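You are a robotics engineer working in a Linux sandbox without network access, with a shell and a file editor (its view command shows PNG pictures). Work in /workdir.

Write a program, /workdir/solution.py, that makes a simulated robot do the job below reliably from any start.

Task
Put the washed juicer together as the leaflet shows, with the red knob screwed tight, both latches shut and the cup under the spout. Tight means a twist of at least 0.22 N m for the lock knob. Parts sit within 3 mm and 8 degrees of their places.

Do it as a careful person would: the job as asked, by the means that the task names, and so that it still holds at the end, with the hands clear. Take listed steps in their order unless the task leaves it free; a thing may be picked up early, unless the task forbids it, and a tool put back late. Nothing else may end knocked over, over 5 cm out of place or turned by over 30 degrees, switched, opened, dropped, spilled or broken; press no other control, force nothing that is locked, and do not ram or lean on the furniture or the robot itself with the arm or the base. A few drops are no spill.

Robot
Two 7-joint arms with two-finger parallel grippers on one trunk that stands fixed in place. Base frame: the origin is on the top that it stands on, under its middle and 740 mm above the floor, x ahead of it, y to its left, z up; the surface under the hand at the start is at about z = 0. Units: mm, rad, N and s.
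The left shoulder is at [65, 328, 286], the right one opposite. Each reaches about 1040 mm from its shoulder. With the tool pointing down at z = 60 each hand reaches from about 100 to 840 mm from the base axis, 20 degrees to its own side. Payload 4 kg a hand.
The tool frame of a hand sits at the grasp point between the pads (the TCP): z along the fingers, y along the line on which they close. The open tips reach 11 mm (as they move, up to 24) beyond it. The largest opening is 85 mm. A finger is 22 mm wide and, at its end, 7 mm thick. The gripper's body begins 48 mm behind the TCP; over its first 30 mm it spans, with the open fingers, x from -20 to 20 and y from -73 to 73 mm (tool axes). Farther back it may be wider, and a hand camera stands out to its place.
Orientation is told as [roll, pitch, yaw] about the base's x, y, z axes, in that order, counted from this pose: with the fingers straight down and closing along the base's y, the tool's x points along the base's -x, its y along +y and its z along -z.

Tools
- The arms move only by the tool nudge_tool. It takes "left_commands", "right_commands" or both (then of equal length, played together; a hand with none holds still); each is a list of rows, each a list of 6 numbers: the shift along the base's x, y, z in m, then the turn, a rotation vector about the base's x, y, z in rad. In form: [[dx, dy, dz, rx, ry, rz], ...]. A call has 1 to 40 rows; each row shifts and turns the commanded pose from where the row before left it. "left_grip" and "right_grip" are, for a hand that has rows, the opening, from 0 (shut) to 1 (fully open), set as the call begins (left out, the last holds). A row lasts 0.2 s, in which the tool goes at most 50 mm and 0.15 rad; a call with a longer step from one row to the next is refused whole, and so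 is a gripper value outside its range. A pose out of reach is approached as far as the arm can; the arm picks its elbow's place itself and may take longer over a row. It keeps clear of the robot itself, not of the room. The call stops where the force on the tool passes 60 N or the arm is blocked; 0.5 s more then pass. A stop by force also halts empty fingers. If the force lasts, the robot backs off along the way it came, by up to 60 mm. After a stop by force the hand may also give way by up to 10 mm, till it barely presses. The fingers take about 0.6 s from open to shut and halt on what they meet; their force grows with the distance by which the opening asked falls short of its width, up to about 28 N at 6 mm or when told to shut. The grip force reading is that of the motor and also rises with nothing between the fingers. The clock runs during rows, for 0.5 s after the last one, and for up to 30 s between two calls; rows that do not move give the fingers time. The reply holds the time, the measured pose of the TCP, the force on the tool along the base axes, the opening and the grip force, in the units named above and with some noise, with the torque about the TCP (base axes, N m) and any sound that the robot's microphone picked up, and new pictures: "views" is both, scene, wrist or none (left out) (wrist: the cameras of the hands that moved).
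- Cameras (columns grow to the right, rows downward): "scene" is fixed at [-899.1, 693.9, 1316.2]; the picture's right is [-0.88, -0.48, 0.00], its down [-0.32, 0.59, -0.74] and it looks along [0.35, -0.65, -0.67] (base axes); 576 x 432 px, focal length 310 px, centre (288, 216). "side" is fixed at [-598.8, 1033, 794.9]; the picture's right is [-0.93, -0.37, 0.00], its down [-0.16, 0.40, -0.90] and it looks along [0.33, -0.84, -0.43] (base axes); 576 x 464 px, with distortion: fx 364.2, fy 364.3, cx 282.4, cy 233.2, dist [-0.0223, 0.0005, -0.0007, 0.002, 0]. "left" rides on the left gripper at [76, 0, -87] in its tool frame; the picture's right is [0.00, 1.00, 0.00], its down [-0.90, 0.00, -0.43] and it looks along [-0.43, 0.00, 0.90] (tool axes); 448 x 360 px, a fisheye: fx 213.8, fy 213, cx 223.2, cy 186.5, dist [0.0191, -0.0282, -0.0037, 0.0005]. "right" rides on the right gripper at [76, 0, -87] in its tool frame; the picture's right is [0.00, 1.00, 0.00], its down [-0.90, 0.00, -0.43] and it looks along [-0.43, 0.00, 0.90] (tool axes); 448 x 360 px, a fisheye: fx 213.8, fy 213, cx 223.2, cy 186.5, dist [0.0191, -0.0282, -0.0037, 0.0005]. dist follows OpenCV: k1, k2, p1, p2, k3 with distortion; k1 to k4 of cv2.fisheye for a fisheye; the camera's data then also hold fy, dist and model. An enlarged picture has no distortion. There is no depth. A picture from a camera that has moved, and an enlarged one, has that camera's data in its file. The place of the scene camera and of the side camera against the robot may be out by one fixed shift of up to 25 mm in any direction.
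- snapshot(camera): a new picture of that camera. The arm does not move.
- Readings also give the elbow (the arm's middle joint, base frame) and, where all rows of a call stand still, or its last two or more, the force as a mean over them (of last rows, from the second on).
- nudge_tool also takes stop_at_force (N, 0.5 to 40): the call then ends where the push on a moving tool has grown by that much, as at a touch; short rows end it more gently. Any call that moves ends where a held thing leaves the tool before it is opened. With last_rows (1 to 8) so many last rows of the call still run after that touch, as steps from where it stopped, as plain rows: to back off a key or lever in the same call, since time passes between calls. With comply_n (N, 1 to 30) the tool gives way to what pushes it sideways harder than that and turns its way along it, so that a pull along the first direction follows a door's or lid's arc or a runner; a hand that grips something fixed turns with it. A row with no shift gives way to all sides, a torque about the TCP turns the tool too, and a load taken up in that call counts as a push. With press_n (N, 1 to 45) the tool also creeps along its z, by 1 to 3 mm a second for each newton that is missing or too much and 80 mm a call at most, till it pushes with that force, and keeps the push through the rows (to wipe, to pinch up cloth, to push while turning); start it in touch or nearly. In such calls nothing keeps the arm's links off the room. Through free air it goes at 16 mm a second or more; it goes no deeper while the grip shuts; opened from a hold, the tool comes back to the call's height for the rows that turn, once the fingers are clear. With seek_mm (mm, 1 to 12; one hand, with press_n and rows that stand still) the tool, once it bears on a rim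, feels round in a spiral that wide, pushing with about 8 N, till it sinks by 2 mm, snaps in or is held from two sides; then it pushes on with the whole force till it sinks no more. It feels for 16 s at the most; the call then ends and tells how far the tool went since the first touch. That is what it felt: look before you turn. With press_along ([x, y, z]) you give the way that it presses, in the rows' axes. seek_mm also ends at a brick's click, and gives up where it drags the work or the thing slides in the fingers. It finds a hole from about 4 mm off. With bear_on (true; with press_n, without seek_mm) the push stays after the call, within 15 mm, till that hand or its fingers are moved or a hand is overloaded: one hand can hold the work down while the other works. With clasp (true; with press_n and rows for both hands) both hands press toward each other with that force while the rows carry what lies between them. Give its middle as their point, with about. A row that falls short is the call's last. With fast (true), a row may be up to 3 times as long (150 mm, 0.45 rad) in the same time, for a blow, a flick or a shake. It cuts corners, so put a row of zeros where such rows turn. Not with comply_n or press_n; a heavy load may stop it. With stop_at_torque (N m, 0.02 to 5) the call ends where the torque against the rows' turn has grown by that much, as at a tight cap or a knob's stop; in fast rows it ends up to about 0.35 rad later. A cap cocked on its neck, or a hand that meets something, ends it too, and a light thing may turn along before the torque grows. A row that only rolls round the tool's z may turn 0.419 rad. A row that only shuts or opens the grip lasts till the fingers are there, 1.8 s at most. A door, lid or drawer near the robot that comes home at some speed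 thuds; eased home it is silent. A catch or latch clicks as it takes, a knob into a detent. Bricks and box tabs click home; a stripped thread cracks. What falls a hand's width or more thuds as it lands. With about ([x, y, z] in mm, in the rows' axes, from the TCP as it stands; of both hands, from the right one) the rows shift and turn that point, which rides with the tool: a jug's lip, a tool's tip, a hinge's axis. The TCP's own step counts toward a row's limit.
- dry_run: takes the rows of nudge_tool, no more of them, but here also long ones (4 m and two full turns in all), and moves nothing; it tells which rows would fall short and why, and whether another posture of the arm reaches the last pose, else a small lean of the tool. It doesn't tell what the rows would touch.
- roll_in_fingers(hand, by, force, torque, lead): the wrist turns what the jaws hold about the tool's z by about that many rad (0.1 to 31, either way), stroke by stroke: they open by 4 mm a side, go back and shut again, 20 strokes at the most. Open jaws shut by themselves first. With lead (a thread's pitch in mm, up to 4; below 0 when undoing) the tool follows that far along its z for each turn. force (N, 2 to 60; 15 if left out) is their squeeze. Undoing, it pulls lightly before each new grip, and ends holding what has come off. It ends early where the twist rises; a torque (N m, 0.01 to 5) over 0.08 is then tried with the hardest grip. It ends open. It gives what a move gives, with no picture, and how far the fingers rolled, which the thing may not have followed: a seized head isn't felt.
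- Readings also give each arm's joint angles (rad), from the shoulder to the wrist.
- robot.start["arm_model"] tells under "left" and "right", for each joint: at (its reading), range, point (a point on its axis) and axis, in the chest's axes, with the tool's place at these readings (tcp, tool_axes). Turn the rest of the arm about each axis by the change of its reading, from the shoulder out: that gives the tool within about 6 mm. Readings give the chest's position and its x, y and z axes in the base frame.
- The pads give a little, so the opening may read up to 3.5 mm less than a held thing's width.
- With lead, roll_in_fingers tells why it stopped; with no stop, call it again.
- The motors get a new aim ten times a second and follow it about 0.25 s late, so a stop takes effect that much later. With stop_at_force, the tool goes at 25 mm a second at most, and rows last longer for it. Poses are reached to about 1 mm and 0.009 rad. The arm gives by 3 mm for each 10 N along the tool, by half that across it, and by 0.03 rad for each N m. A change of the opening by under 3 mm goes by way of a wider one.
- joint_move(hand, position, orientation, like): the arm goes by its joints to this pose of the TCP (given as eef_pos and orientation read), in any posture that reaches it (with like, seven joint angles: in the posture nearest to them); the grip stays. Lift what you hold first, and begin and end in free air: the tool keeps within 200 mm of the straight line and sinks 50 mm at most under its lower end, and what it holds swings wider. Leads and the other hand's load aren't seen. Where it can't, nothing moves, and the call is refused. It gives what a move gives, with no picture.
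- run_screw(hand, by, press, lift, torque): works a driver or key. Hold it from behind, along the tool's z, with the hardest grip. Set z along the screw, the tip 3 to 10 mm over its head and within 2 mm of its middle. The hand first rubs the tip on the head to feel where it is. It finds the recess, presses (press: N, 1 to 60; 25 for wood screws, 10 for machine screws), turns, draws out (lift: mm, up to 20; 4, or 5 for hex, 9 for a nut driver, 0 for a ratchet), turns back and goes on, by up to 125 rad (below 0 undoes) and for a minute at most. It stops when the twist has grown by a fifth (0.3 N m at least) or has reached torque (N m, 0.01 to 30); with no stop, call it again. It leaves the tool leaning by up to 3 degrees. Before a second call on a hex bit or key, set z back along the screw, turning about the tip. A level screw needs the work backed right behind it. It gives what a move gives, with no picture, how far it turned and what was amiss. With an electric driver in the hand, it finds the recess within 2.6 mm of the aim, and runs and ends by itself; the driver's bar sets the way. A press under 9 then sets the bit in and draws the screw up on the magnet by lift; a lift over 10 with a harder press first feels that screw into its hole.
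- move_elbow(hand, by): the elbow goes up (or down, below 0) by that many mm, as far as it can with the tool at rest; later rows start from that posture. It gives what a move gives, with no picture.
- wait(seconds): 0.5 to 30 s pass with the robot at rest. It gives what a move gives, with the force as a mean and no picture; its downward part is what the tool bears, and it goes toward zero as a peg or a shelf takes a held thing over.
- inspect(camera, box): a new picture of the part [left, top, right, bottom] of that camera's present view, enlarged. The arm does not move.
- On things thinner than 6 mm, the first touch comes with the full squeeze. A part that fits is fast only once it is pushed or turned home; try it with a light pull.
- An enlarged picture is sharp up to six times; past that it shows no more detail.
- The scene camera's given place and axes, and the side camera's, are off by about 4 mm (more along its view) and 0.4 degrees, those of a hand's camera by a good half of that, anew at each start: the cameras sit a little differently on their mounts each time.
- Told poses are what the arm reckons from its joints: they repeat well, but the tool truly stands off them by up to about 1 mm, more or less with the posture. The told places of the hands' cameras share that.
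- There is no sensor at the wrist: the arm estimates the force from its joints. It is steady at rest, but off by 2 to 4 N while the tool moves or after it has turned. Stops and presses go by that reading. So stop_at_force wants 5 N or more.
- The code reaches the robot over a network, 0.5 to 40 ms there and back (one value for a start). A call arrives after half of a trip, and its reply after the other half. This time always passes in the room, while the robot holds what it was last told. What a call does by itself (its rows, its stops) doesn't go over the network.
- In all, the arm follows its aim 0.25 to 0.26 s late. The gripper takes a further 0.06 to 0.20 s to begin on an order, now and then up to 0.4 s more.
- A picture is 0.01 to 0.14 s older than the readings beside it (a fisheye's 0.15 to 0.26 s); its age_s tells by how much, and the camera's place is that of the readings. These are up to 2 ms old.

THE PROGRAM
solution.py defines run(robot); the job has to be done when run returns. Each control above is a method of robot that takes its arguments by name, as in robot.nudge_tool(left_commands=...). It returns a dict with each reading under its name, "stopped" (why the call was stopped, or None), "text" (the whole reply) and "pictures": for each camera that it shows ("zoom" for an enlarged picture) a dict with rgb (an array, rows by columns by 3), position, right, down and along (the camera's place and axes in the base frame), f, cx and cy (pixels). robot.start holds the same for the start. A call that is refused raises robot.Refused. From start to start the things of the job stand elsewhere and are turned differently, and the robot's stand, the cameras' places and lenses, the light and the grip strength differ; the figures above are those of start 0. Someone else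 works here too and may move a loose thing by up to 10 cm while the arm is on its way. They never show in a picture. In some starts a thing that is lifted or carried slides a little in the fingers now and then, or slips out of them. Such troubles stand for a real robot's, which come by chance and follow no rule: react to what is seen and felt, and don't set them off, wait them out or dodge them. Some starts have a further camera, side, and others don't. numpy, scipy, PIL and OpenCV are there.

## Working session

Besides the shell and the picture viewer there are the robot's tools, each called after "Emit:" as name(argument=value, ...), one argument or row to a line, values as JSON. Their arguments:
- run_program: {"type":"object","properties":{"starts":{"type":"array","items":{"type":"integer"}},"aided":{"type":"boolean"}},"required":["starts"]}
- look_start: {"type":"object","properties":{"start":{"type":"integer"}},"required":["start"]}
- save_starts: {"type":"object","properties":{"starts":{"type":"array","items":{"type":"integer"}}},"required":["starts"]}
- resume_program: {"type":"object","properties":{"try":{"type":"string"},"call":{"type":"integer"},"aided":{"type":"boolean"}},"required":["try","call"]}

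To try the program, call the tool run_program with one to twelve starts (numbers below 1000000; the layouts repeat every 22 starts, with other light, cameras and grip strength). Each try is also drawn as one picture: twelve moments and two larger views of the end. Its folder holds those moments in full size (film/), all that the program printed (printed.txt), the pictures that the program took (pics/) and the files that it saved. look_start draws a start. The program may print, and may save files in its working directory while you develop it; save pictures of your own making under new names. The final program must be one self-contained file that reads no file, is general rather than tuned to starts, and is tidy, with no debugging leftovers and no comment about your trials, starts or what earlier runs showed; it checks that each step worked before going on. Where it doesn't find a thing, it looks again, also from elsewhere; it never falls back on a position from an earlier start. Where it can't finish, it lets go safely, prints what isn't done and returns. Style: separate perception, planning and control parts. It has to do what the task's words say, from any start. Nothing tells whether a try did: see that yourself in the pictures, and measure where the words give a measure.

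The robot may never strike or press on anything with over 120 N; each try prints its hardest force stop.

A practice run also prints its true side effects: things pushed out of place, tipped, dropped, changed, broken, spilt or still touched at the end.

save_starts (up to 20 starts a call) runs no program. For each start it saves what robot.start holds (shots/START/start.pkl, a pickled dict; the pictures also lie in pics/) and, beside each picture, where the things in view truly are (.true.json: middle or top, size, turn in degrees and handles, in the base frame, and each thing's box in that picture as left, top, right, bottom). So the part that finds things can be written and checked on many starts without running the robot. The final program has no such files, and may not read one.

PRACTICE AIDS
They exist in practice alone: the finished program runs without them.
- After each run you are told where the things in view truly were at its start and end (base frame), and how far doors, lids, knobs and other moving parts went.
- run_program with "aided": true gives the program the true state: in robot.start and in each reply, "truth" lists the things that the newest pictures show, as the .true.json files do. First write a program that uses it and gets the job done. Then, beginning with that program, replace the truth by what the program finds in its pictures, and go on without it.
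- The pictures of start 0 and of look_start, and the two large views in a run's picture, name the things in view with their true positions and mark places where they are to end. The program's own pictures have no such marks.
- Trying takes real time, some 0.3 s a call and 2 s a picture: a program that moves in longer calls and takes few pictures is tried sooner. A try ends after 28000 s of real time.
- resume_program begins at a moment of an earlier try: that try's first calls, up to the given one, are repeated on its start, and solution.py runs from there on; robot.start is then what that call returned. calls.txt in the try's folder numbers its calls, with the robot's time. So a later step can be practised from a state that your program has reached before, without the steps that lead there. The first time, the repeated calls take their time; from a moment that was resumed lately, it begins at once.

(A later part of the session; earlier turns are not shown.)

```bash
cd /workdir; ls; wc -l src/*.py; cat solution.py
```

```text
pics
runs
shots
solution.py
src
start0
tools
view
   106 src/a_geometry.py
   153 src/b_shapes.py
   233 src/c_models.py
   224 src/d_vision.py
   228 src/e_search.py
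   575 src/f_planning.py
   122 src/g_control.py
    72 src/h_arms.py
   227 src/i_looking.py
   270 src/j_job.py
  2210 total
import numpy as np
S=[0.0]*6
def run(robot):
    print(robot.start['text'][:900])
    def show(tag,r): print(tag,r['right_orientation'],r['right_ft_torque'],r['right_width'],r['right_grip_force'],r['stopped'],r.get('heard'))
    show('open',robot.nudge_tool(right_commands=[S]*3))
    show('shut',robot.nudge_tool(right_commands=[S],right_grip=0))
    show('still',robot.nudge_tool(right_commands=[S]*3))
    for k in range(10):
        r=robot.nudge_tool(right_commands=[[0,0,0,0,0,-0.012],S,S,S]); show(k,r)
        if abs(r['right_ft_torque'][2])>0.45: break
    show('open',robot.nudge_tool(right_commands=[S]*4,right_grip=0.5))
```

```bash
cd /workdir; cat src/a_geometry.py src/b_shapes.py
```

```text
import collections
import functools
import itertools
import math

import cv2
import numpy as np
from scipy import ndimage
from scipy.spatial import cKDTree
from scipy.spatial.transform import Rotation

# ======================================================================================
# Geometry: rigid poses as 4 x 4 matrices, in mm and rad
# ======================================================================================

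HANDS = ("left", "right")
TOOL_DOWN = np.diag([-1.0, 1.0, -1.0])
UP = np.array([0.0, 0.0, 1.0])
CUBE_CORNERS = np.array(list(itertools.product((-1, 1), repeat=3)), float)


def unit(v):
    v = np.asarray(v, float)
    return v / np.maximum(np.linalg.norm(v, axis=-1, keepdims=True), 1e-12)


def wrap(angle, period=2 * math.pi):
    return (angle + period / 2) % period - period / 2


def rot(vector):
    return Rotation.from_rotvec(vector).as_matrix()


def rotvec(matrix):
    return Rotation.from_matrix(matrix).as_rotvec()


def axis_turns(axis, angles):
    """Rotations about a coordinate axis, one for each angle."""
    cross = np.cross(np.eye(3), np.eye(3)[axis])
    angles = angles[..., None, None]
    return np.eye(3) + np.sin(angles) * cross + (1 - np.cos(angles)) * (cross @ cross)


def frame(position=(0, 0, 0), rotation=None):
    pose = np.eye(4)
    pose[:3, 3] = position
    if rotation is not None:
        pose[:3, :3] = rotation
    return pose


def shift(x=0.0, y=0.0, z=0.0):
    return frame((x, y, z))


def turn(x=0.0, y=0.0, z=0.0):
    return frame(rotation=rot((x, y, z)))


def upright(x, y, z=0.0, yaw=0.0):
    return frame((x, y, z), rot((0, 0, yaw)))


def inverse(pose):
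    return frame(-pose[:3, :3].T @ pose[:3, 3], pose[:3, :3].T)


def apply(pose, points):
    return np.asarray(points, float) @ pose[:3, :3].T + pose[:3, 3]


def yaw_of(pose):
    return math.atan2(pose[1, 0] - pose[0, 1], pose[0, 0] + pose[1, 1])


def tilt_of(pose):
    return math.acos(np.clip(pose[2, 2], -1, 1))


def gap(a, b):
    """Distance and angle between two poses."""
    return np.linalg.norm(a[:3, 3] - b[:3, 3]), np.linalg.norm(rotvec(a[:3, :3] @ b[:3, :3].T))


def slid(before, after):
    """`before`, shifted and turned on the table as far as `after` is."""
    return frame((*after[:2, 3], before[2, 3]), rot(UP * yaw_of(after @ inverse(before))) @ before[:3, :3])


def between(a, b, share):
    spin = rotvec(b[:3, :3] @ a[:3, :3].T)
    return frame(a[:3, 3] + share * (b[:3, 3] - a[:3, 3]), rot(share * spin) @ a[:3, :3])


def tool_frame(position, along, closing):
    """Tool pose whose fingers point `along` and close on the line `closing`."""
    z = unit(along)
    y = unit(np.asarray(closing, float) - z * (z @ closing))
    return frame(position, np.column_stack([np.cross(y, z), y, z]))


def polar(radius, angle, z=0.0):
    angle = np.asarray(angle, float)
    return np.stack(np.broadcast_arrays(radius * np.cos(angle), radius * np.sin(angle), z), -1)
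from a_geometry import *

# ======================================================================================
# Shapes: triangle meshes with the edges that a camera can see
# ======================================================================================

SIDES = 48


def stadium(radius, length=0.0):
    """Outline of a circle about the origin, drawn out towards -y by `length`."""
    if not length:
        return polar(radius, np.arange(SIDES) * 2 * math.pi / SIDES)[:, :2]
    half = polar(radius, np.linspace(0, math.pi, SIDES // 2 + 1))[:, :2]
    return np.vstack([half, -half - (0, length)])


def hexagon(flats, corners=6):
    """Hexagon with a flat facing +x, `flats` across, with `corners` points on its outline."""
    angle = np.arange(corners) * 2 * math.pi / corners + (math.pi / 6 if corners == 6 else 0)
    return polar(flats / 2 / np.cos(wrap(angle, math.pi / 3)), angle)[:, :2]


def rounded(half_x, half_y, radius):
    arc = np.linspace(0, math.pi / 2, 5)
    signs = ((1, 1), (-1, 1), (-1, -1), (1, -1))
    return np.vstack([polar(radius, arc + k * math.pi / 2)[:, :2] + (sx * (half_x - radius), sy * (half_y - radius))
                      for k, (sx, sy) in enumerate(signs)])


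def ring(outline, z):
    return np.column_stack([outline, np.full(len(outline), float(z))])


def cap(points):
    """Triangles that fill a flat outline which runs anticlockwise about z."""
    left, out = list(range(len(points))), []
    while len(left) > 3:
        for k in range(len(left)):
            ear = [left[k - 1], left[k], left[(k + 1) % len(left)]]
            corners = points[ear, :2]
            sides = np.roll(corners, -1, 0) - corners
            rest = points[[i for i in left if i not in ear], None, :2] - corners
            inside = (sides[:, 0] * rest[..., 1] - sides[:, 1] * rest[..., 0] > -1e-9).all(1)
            if sides[0, 0] * sides[1, 1] - sides[0, 1] * sides[1, 0] > 1e-9 and not inside.any():
                break
        out.append(ear)
        del left[k]
    return points[np.array(out + [left])]


def ball_triangles(balls):
    """A rough skin over balls, which are rows of x, y, z and radius."""
    rim = polar(1, np.arange(5) * math.pi / 2)
    upper = np.array([(a, b, UP) for a, b in zip(rim, rim[1:])])
    faces = 1.45 * np.concatenate([upper, upper[:, ::-1] * (1, 1, -1)])
    return (balls[:, None, None, :3] + faces * balls[:, None, None, 3:]).reshape(-1, 3, 3)


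class Shape:
    """Triangles, and the outward edges between them, each with the normals of its two faces."""

    def __init__(self, triangles, opaque, edges, normals, sharp):
        self.triangles, self.opaque = triangles, opaque
        self.edges, self.normals, self.sharp = edges, normals, sharp
        self._skins = {}

    @classmethod
    def loft(cls, rings, hollow=False, clear=False, smooth=False):
        """Skin over rings that go up the outside; a hollow shape goes on down the inside."""
        rings = np.array(list(rings) + ([rings[0]] if hollow else []), float)
        a, d = rings[:-1], rings[1:]
        b, c = np.roll(a, -1, 1), np.roll(d, -1, 1)
        faces = [np.stack([a, b, c], 2).reshape(-1, 3, 3), np.stack([a, c, d], 2).reshape(-1, 3, 3)]
        if not hollow:
            faces += [cap(rings[0])[:, ::-1], cap(rings[-1])]
        faces = np.concatenate(faces)
        normal = unit(np.cross(faces[:, 1] - faces[:, 0], faces[:, 2] - faces[:, 0]))
        seen, edges, normals = {}, [], []
        for index, face in enumerate(faces):
            for k in range(3):
                p, q = face[k], face[(k + 1) % 3]
                other = seen.get((q.tobytes(), p.tobytes()))
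                if other is None:
                    seen[p.tobytes(), q.tobytes()] = index
                elif np.cross(normal[index], normal[other]) @ unit(q - p) > 0.02:
                    edges.append((p, q))
                    normals.append((normal[index], normal[other]))
        normals = np.array(normals)
        sharp = ((normals[:, 0] * normals[:, 1]).sum(1) < 0.88) & (not smooth)
        return cls(faces, np.full(len(faces), not clear), np.array(edges), normals, np.where(sharp, 1 + clear, 0))

    @classmethod
    def lathe(cls, profile, length=0.0, **kind):
        return cls.loft([ring(stadium(r, length), z) for r, z in profile], **kind)

    @classmethod
    def prism(cls, outline, low, high, **kind):
        return cls.loft([ring(outline, low), ring(outline, high)], **kind)

    @classmethod
    def box(cls, x, y, z, **kind):
        return cls.prism([(x[0], y[0]), (x[1], y[0]), (x[1], y[1]), (x[0], y[1])], *z, **kind)

    @classmethod
    def pebble(cls, centre, size, radius):
        """Box with all its edges rounded."""
        half, rings = np.array(size) / 2, []
        for angle in np.r_[np.linspace(-1.4, 0, 4), np.linspace(1e-9, 1.4, 4)]:
            inset = radius * (1 - math.cos(angle))
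            z = (half[2] - radius) * (1 if angle > 0 else -1) + radius * math.sin(angle)
            rings.append(ring(rounded(half[0] - inset, half[1] - inset, radius - inset), z) + centre)
        return cls.loft(rings, smooth=True)

    def __add__(self, other):
        names = ("triangles", "opaque", "edges", "normals", "sharp")
        return Shape(*(np.concatenate([getattr(self, n), getattr(other, n)]) for n in names))

    def moved(self, pose):
        return Shape(apply(pose, self.triangles), self.opaque, apply(pose, self.edges),
                     self.normals @ pose[:3, :3].T, self.sharp)

    def showing(self, test):
        """The same solid with only those edges to look for whose middles (x, y, z) pass the test."""
        keep = test(*self.edges.mean(1).T)
        return Shape(self.triangles, self.opaque, self.edges[keep], self.normals[keep], self.sharp[keep])

    def plain(self):
        return self.showing(lambda x, y, z: np.zeros(len(x), bool))

    def solid(self, pose):
        """The triangles that hide what lies behind them."""
        return apply(pose, self.triangles[self.opaque])

    def outline(self, eye):
        """Indices of the edges that stand out when seen from `eye`: creases and silhouettes."""
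        facing = np.einsum("efk,ek->ef", self.normals, eye - self.edges.mean(1)) > 0
        shown = (facing[:, 0] != facing[:, 1]) | ((self.sharp == 1) & facing.any(1)) | (self.sharp == 2)
        return np.flatnonzero(shown)

    def skin(self, spacing=3.0):
        """Points all over the surface, for clearance checks."""
        if spacing not in self._skins:
            clouds = []
            for face in self.triangles:
                lengths = np.linalg.norm(np.roll(face, -1, 0) - np.roll(face, -2, 0), axis=1)
                apex, left, right = np.roll(face, -lengths.argmin(), 0)
                base = np.linspace(left, right, int(lengths.min() / spacing * 1.5) + 2)
                clouds.append(np.linspace(base, apex, int(lengths.max() / spacing * 1.5) + 2).reshape(-1, 3))
            cloud = np.concatenate(clouds)
            cells = np.round(cloud / spacing).astype(np.int64) @ (1 << 40, 1 << 20, 1)
            self._skins[spacing] = cloud[np.unique(cells, return_index=True)[1]]
        return self._skins[spacing]
```

```bash
cd /workdir; cat src/c_models.py
```

```text
from b_shapes import *

# ======================================================================================
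# Models: the gripper, the fixed surroundings and the parts of the juicer
# ======================================================================================

FULL_OPENING = 85.0
PAD_HALF_WIDTH = 11.0


def finger_reach(opening):
    """How far the fingertips stand beyond the TCP."""
    return math.sqrt(57.15 ** 2 - (opening / 2 - 5.5) ** 2) - 32.6


@functools.lru_cache(maxsize=None)
def hand_boxes(opening):
    """The half of the hand on the tool's +y side, as poses and half sizes of boxes."""
    half, tip = opening / 2, finger_reach(opening)
    elbow = (55 + 7 * min(opening / 40, 1), -67 - 24 * opening / FULL_OPENING)

    def block(x, y, z):
        return shift(*np.mean([x, y, z], 1)), np.ptp([x, y, z], axis=1) / 2

    def link(a, b, half_width, half_thickness):
        along = np.subtract(b, a)
        pose = shift(0, *np.add(a, b) / 2) @ turn(x=-math.atan2(*along))
        return pose, (half_width, half_thickness, np.linalg.norm(along) / 2 + half_thickness / 2)

    boxes = [block((-11, 11), (half, half + 7), (tip - 38, tip)),
             block((-7.5, 7.5), (half + 7, half + 13), (tip - 42, tip - 6.5)),
             link((half + 6, tip - 43), (half + 27, tip - 50), 14, 6),
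             link((13, -81), (half + 7.6, tip - 46), 19, 6.5),
             link((half + 25.5, tip - 50), elbow, 13.5, 7),
             link((30, -100), elbow, 13, 9),
             block((-17, 17), (0, 30), (-70, -49)),
             block((-30, 30), (0, 42), (-100, -70)),
             block((-40, 40), (0, 42), (-135, -100)),
             block((-55, -30), (0, 16), (-126, -85)),
             block((35, 102), (0, 17), (-135, -83)),
             block((30, 86), (0, 47), (-180, -131)),
             block((-46, 46), (0, 46), (-355, -131))]
    return np.array([pose for pose, _ in boxes]), np.array([size for _, size in boxes], float)


@functools.lru_cache(maxsize=None)
def finger_triangles(opening):
    """What the hand hides from its own camera, in the tool's frame."""
    poses, sizes = hand_boxes(opening)
    cube = Shape.box((-1, 1), (-1, 1), (-1, 1)).triangles
    half = np.concatenate([apply(pose, cube * (size + 0.8)) for pose, size in zip(poses[:8], sizes[:8])])
    return np.concatenate([half, half[:, ::-1] * (1, -1, 1)])


MAST = (Shape.lathe([(51, 0), (51, 62)]) + Shape.box((-110, 72), (-28, 28), (60, 107))
        + Shape.lathe([(19, 100), (19, 800)]))
ARM_FOOT = Shape.lathe([(48, 0), (48, 200), (62, 250), (62, 345)]) + Shape.box((-72, 0), (-38, 38), (0, 95))
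TABLE_FRONT = -110.0

Grasp = collections.namedtuple("Grasp", "tool width spare cost fits", defaults=[True])
LEANS = np.radians([0, 10, -10, 20, -20, 30, -30, 42, -42])
ALL_ROUND = np.radians(np.arange(0, 360, 15))


def pinches(centre, closing, width, bite, floor, spare=26.0, cost=0.0, leans=LEANS, along=-UP):
    """Grasps that close on `centre`, with the tips up to `bite` beyond it and never below `floor`.

    The part's own shape lets the fingers open by `spare` more than its `width`.
    """
    out = []
    for side, lean in itertools.product((1, -1), leans):
        lean *= side
        aside = np.clip(lean * 17, -6, 6) if centre[2] - floor < bite + 4 else 0.0
        depth = min(bite, (centre[2] - floor - (PAD_HALF_WIDTH - abs(aside)) * abs(math.sin(lean))) / math.cos(lean))
        tool = tool_frame(centre, along, side * np.asarray(closing, float)) @ turn(y=lean)
        tool = tool @ shift(aside, 0, depth - finger_reach(width))
        out.append(Grasp(tool, width, min(spare, FULL_OPENING - width), cost + (lean / 0.45) ** 2))
    return out


def across(height, width, bite, floor, angles=ALL_ROUND[:12], **more):
    """Grasps across the axis of a part that stands on it."""
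    return [g for a in angles for g in pinches((0, 0, height), polar(1, a), width, bite, floor, **more)]


def makeshift(grasps):
    """The grasps, marked as good for moving the part on the table but not for fitting it."""
    return [grasp._replace(fits=False) for grasp in grasps]


GREY, GREEN, RED, ORANGE = (0.005, 0.02), (-0.11, 0.15), (0.33, 0.02), (0.32, 0.1)


class Part:
    """A loose part. Its origin is at the middle of its foot; `seat` is its place in the frame of its `mate`.

    period: the turn after which it fits again, 0 for a round part
    hover, mouth: from how high it comes to its seat, and how far from home it begins to fit closely
    thread: how far it goes in by screwing
    play: how far it may stay out of its seat along x, y and z if it is not home
    push: the force that presses it home
    squeeze: by how much the fingers close past its width
    tint, badge: its colour (see View.tint), and a mark on it as its shape and colour
    """

    def __init__(self, name, shape, grasps=(), mate=None, seat=(0, 0, 0), period=2 * math.pi, hover=0.0, mouth=0.0,
                 thread=0.0, play=(0.8, 0.8, 5), push=12.0, squeeze=FULL_OPENING, tint=GREY, badge=None):
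        self.name, self.shape, self.grasps, self.mate = name, shape, list(grasps), mate
        self.seat, self.period, self.hover, self.mouth, self.thread = shift(*seat), period, hover, mouth, thread
        self.play, self.push, self.squeeze = np.array(play, float), push, squeeze
        self.colours = [colour for colour in ((shape, tint), badge) if colour and colour[1]]
        corners = shape.triangles.reshape(-1, 3)
        self.middle = (corners.min(0) + corners.max(0)) / 2
        self.radius = np.linalg.norm(corners - self.middle, axis=1).max()
        self.height = corners[:, 2].max()
        self.box = self.middle + CUBE_CORNERS * (corners.max(0) - self.middle)

    def turns(self):
        """The turns about its axis that leave it looking the same."""
        return np.arange(0, 2 * math.pi - 0.01, self.period) if self.period else ALL_ROUND


def motor_shape():
    def wall(radius):
        corner = polar(radius, np.linspace(-math.acos(42 / radius), 0, 9))[:, :2] - (0, 80)
        return np.vstack([corner, stadium(radius, 80)[:SIDES // 2 + 1], corner[::-1] * (-1, 1)])

    deck = Shape.prism(np.vstack([wall(69.5), [(-42, -80), (42, -80)]]), 9, 95).showing(
        lambda x, y, z: (np.abs(x) < 42.1) & (y < -79))
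    shaft = Shape.loft([ring(hexagon(12), 112), ring(hexagon(12), 128.4), ring(hexagon(9.6), 130)])
    return (deck + Shape.prism(np.vstack([wall(72), wall(69.5)[::-1]]), 5, 100).showing(lambda x, y, z: z > 6)
            + Shape.lathe([(72, 5), (72, 9)], 80).showing(lambda x, y, z: (z < 6) | ((np.abs(x) < 42) & (y < 0)))
            + Shape.lathe([(20, 94), (20, 112.7), (18, 114.7)]) + shaft + Shape.lathe([(3.9, 125), (3.9, 143), (2.9, 144)])
            + Shape.lathe([(36, 0), (36, 11), (33, 11), (33, 8)]).moved(shift(COASTER))
            + Shape.box((-88, 88), (-87, -49), (43, 57)).plain() + Shape.box((-14, 14), (60, 79), (28, 52)).plain())


def bowl_shape():
    wall = Shape.lathe([(68, 0), (68, 8), (72, 8), (72, 45), (69.8, 45), (69.8, 6.3), (65, 6.3), (65, 0)], 80, hollow=True)
    well = Shape.lathe([(58.7, 0), (58.7, 20.5), (56, 20.5), (56, 3), (20.9, 3), (20.9, 0)], hollow=True)
    spout = Shape.lathe([(11, 71), (11, 84.5), (8, 84.5), (8, 107), (7, 108)]).moved(shift(z=20) @ turn(y=math.pi / 2))
    return (wall.showing(lambda x, y, z: (z > 7) | (np.hypot(x, y - np.clip(y, -80, 0)) > 66))
            + well.showing(lambda x, y, z: (z > 2) | (np.hypot(x, y) < 30))
            + Shape.box((-30, 30), (-131.8, -85), (2.9, 3)).showing(lambda x, y, z: z > 2.95)
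            + spout.showing(lambda x, y, z: x > 72) + Shape.lathe([(66, 0.5), (66, 1.5)], 80).plain())


def cover_shape():
    dome = [(54.5 + 17.5 * math.cos(a), 15 + 24.5 * math.sin(a)) for a in np.linspace(0, 1.5, 7)]
    chute = Shape.lathe([(29.1, 32), (29.1, 64), (26.5, 64), (26.5, 80), (23.4, 80), (23.4, 32)], hollow=True, clear=True)
    lug = Shape.box((69.3, 80), (-80, -56), (6, 15.5))
    return (Shape.lathe([(67, 0), (67, 5.9), (71.9, 6)] + dome, 80, clear=True, smooth=True)
            + chute.showing(lambda x, y, z: (z > 33) | (np.hypot(x, y) < 25)) + lug + lug.moved(shift(-149.3)))


def cup_shape():
    rim = [(28.35 + 1.17 * math.cos(a), 79.5 + 1.17 * math.sin(a)) for a in np.linspace(-1.57, 4.19, 12)]
    floor = Shape.lathe([(23, 2.9), (23, 3)], clear=True).showing(lambda x, y, z: z > 2.95)
    return Shape.lathe([(23.1, 0), (28.5, 79)], clear=True, smooth=True) + floor + Shape.lathe(rim, hollow=True, smooth=True)


def drawer_shape():
    outer, inner = rounded(39.8, 32, 3.7), rounded(37.3, 29.5, 1.3)
    return (Shape.loft([ring(outer, 0), ring(outer, 78), ring(inner, 78), ring(inner, 3)], clear=True)
            + Shape.pebble((0, -44.5, 47.5), (24, 27, 16), 2.5))


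def coupling_shape():
    flange, outer, top, hole = stadium(19.6), *(hexagon(flats, SIDES) for flats in (24.2, 21.6, 13))
    return Shape.loft([ring(flange, 0), ring(flange, 4), ring(outer, 4), ring(outer, 14.5), ring(top, 16),
                       ring(hole, 16), ring(hole, 0)], hollow=True)


def basket_shape():
    profile = [(31.5, 0), (31.5, 2), (51.4, 34), (54.4, 34), (54.4, 38), (50.4, 38), (50.4, 34), (30, 3), (18.1, 3), (18.1, 12)]
    hole = hexagon(25.5, SIDES)
    return Shape.loft([ring(stadium(r), z) for r, z in profile] + [ring(hole, 12), ring(hole, 0)], hollow=True)


COASTER = 107.0
HEX = math.pi / 3
ARROW = Shape.prism([(-5, -4.75), (7.9, 0), (-5, 4.75)], 24, 25.21).showing(lambda x, y, z: z > 25)
MOTOR = Part("motor unit", motor_shape())
DRAWER = Part("pulp drawer", drawer_shape(),
              pinches((0, -51, 47.5), (1, 0, 0), 24, 7, 20, leans=np.radians([20, 30, 42, 55]))
              + pinches((0, -30.7, 68), (0, 1, 0), 2.5, 10, 57.5, cost=0.2)
              + across(70, 64, 12, 58, angles=[math.pi / 2], cost=0.2)
              + [g for side in (1, -1) for g in pinches((38.5 * side, 0, 68), (1, 0, 0), 2.5, 12, 50, cost=0.4)],
              MOTOR, (0, -112.6, 9.7), hover=100, play=(1.5, 5, 0.5), push=8, tint=GREEN)
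CUP = Part("cup", cup_shape(), across(72, 55.4, 12, 50), MOTOR, (COASTER, 0, 8), period=0, hover=110, mouth=6,
           play=(4, 4, 0.5), push=0, squeeze=2.8, tint=None)
BOWL = Part("bowl", bowl_shape(),
            pinches((0, -57.3, 13), (0, 1, 0), 3, 9, 5) + pinches((-70.9, -40, 33), (1, 0, 0), 2.5, 14, 12, 13, cost=1.5),
            MOTOR, (0, 0, 95), hover=65, mouth=21, tint=GREEN)
TIP = Part("spout tip", Shape.pebble((0, 0, 12.6), (33, 25, 25.2), 4.3) + ARROW,
           pinches((0, 0, 12.6), (0, 1, 0), 25, 9, 3) + pinches((0, 0, 12.6), (1, 0, 0), 33, 9, 3, cost=0.2)
           + makeshift(across(12.6, 37.8, 9, 3, angles=np.radians([34, -34, 46, -46]), cost=3)),
           BOWL, (101, 0, 7.5), hover=60, mouth=24, play=(5, 0.8, 0.8), badge=(ARROW, GREEN))
COLLAR = Part("seal collar", Shape.lathe([(28, 0), (28, 9), (25.1, 15), (20.7, 15), (20.7, 1.5), (22.2, 0)], hollow=True),
              across(6, 56, 5, 1.8), MOTOR, (0, 0, 98), period=0, hover=62, mouth=18, tint=ORANGE)
COUPLING = Part("coupling", coupling_shape(), across(10, 24.2, 5, 5.5, angles=np.arange(3) * HEX),
                MOTOR, (0, 0, 114), period=HEX, hover=45, mouth=16)
BASKET = Part("basket", basket_shape(), across(8, 36.2, 4, 4.5, spare=5.5, leans=LEANS[:5], cost=-2)
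              + makeshift(g for a in ALL_ROUND for g in pinches(polar(50.5, a, 32), polar(1, a, -0.66), 5, 16, 8, cost=4,
                                                                along=-polar(0.66, a, 1), leans=LEANS[:5])),
              COUPLING, (0, 0, 4), period=HEX, hover=42, mouth=13, push=0)
KNOB = Part("lock knob", Shape.lathe([(14, 0), (14, 21), (13, 22), (5.5, 22), (5.5, 21.5)]),
            across(13, 28, 9, 3, leans=LEANS[:1]) + makeshift(across(13, 28, 9, 3, leans=LEANS[1:])),
            MOTOR, (0, 0, 130), period=0, hover=42, mouth=7, thread=7.5, push=5, tint=RED)
COVER = Part("cover", cover_shape(), across(54, 58.2, 9, 43, angles=np.radians([75, 90, 105])),
             BOWL, (0, 0, 39), hover=42, mouth=8, tint=None)
DISH = Part("feed dish", Shape.lathe([(30.6, 0), (30.6, 11), (52, 14.4), (55.1, 30), (52.5, 30), (49.8, 18),
                                      (27.3, 15.4), (27.3, 0)], hollow=True),
            [g for a in ALL_ROUND for g in pinches(polar(52.7, a, 25), polar(1, a, -0.2), 2.6, 6, 19.5,
                                                   along=-polar(0.2, a, 1), leans=LEANS[:7])],
            COVER, (0, 0, 64), period=0, hover=34, mouth=17, push=0, tint=GREEN)
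PUSHER = Part("pusher", Shape.lathe([(20.2, 0), (22.2, 2), (22.2, 55), (28.8, 55), (28.8, 58.5), (27.5, 60), (14, 60),
                                     (14, 83), (11, 86)]),
              across(73, 28, 10, 62), COVER, (0, 0, 28), period=0, hover=85, mouth=56, push=8)
PARTS = (DRAWER, CUP, BOWL, TIP, COLLAR, COUPLING, BASKET, KNOB, COVER, DISH, PUSHER)
LEAFLET = Part("leaflet", Shape.prism([(-96.5, 0), (96.5, 0), (96.5, 265)], -210, 210)
               .moved(frame(rotation=[[0, 0, 1], [1, 0, 0], [0, 1, 0]]))
               .showing(lambda x, y, z: np.abs(z - (y + 96.5) * 265 / 193) < 1), tint=None)

LATCH = (Shape.box((-0.3, 3.3), (-12.6, 12.6), (0, 104)) + Shape.pebble((-2.6, 0, 105.7), (13.2, 26, 9), 1.5)
         + Shape.pebble((7, 0, 107), (8, 26, 6.2), 1.5))
LATCH_HEAD = (10.8, 0, 109)
LATCH_OPEN = math.radians(30)


def latch_pose(side, angle):
    """The latch on the motor unit's +x (side 1) or -x side (side -1), standing off by `angle`."""
    return shift(0, -68, 50) @ turn(z=0 if side > 0 else math.pi) @ shift(83) @ turn(y=angle)
```

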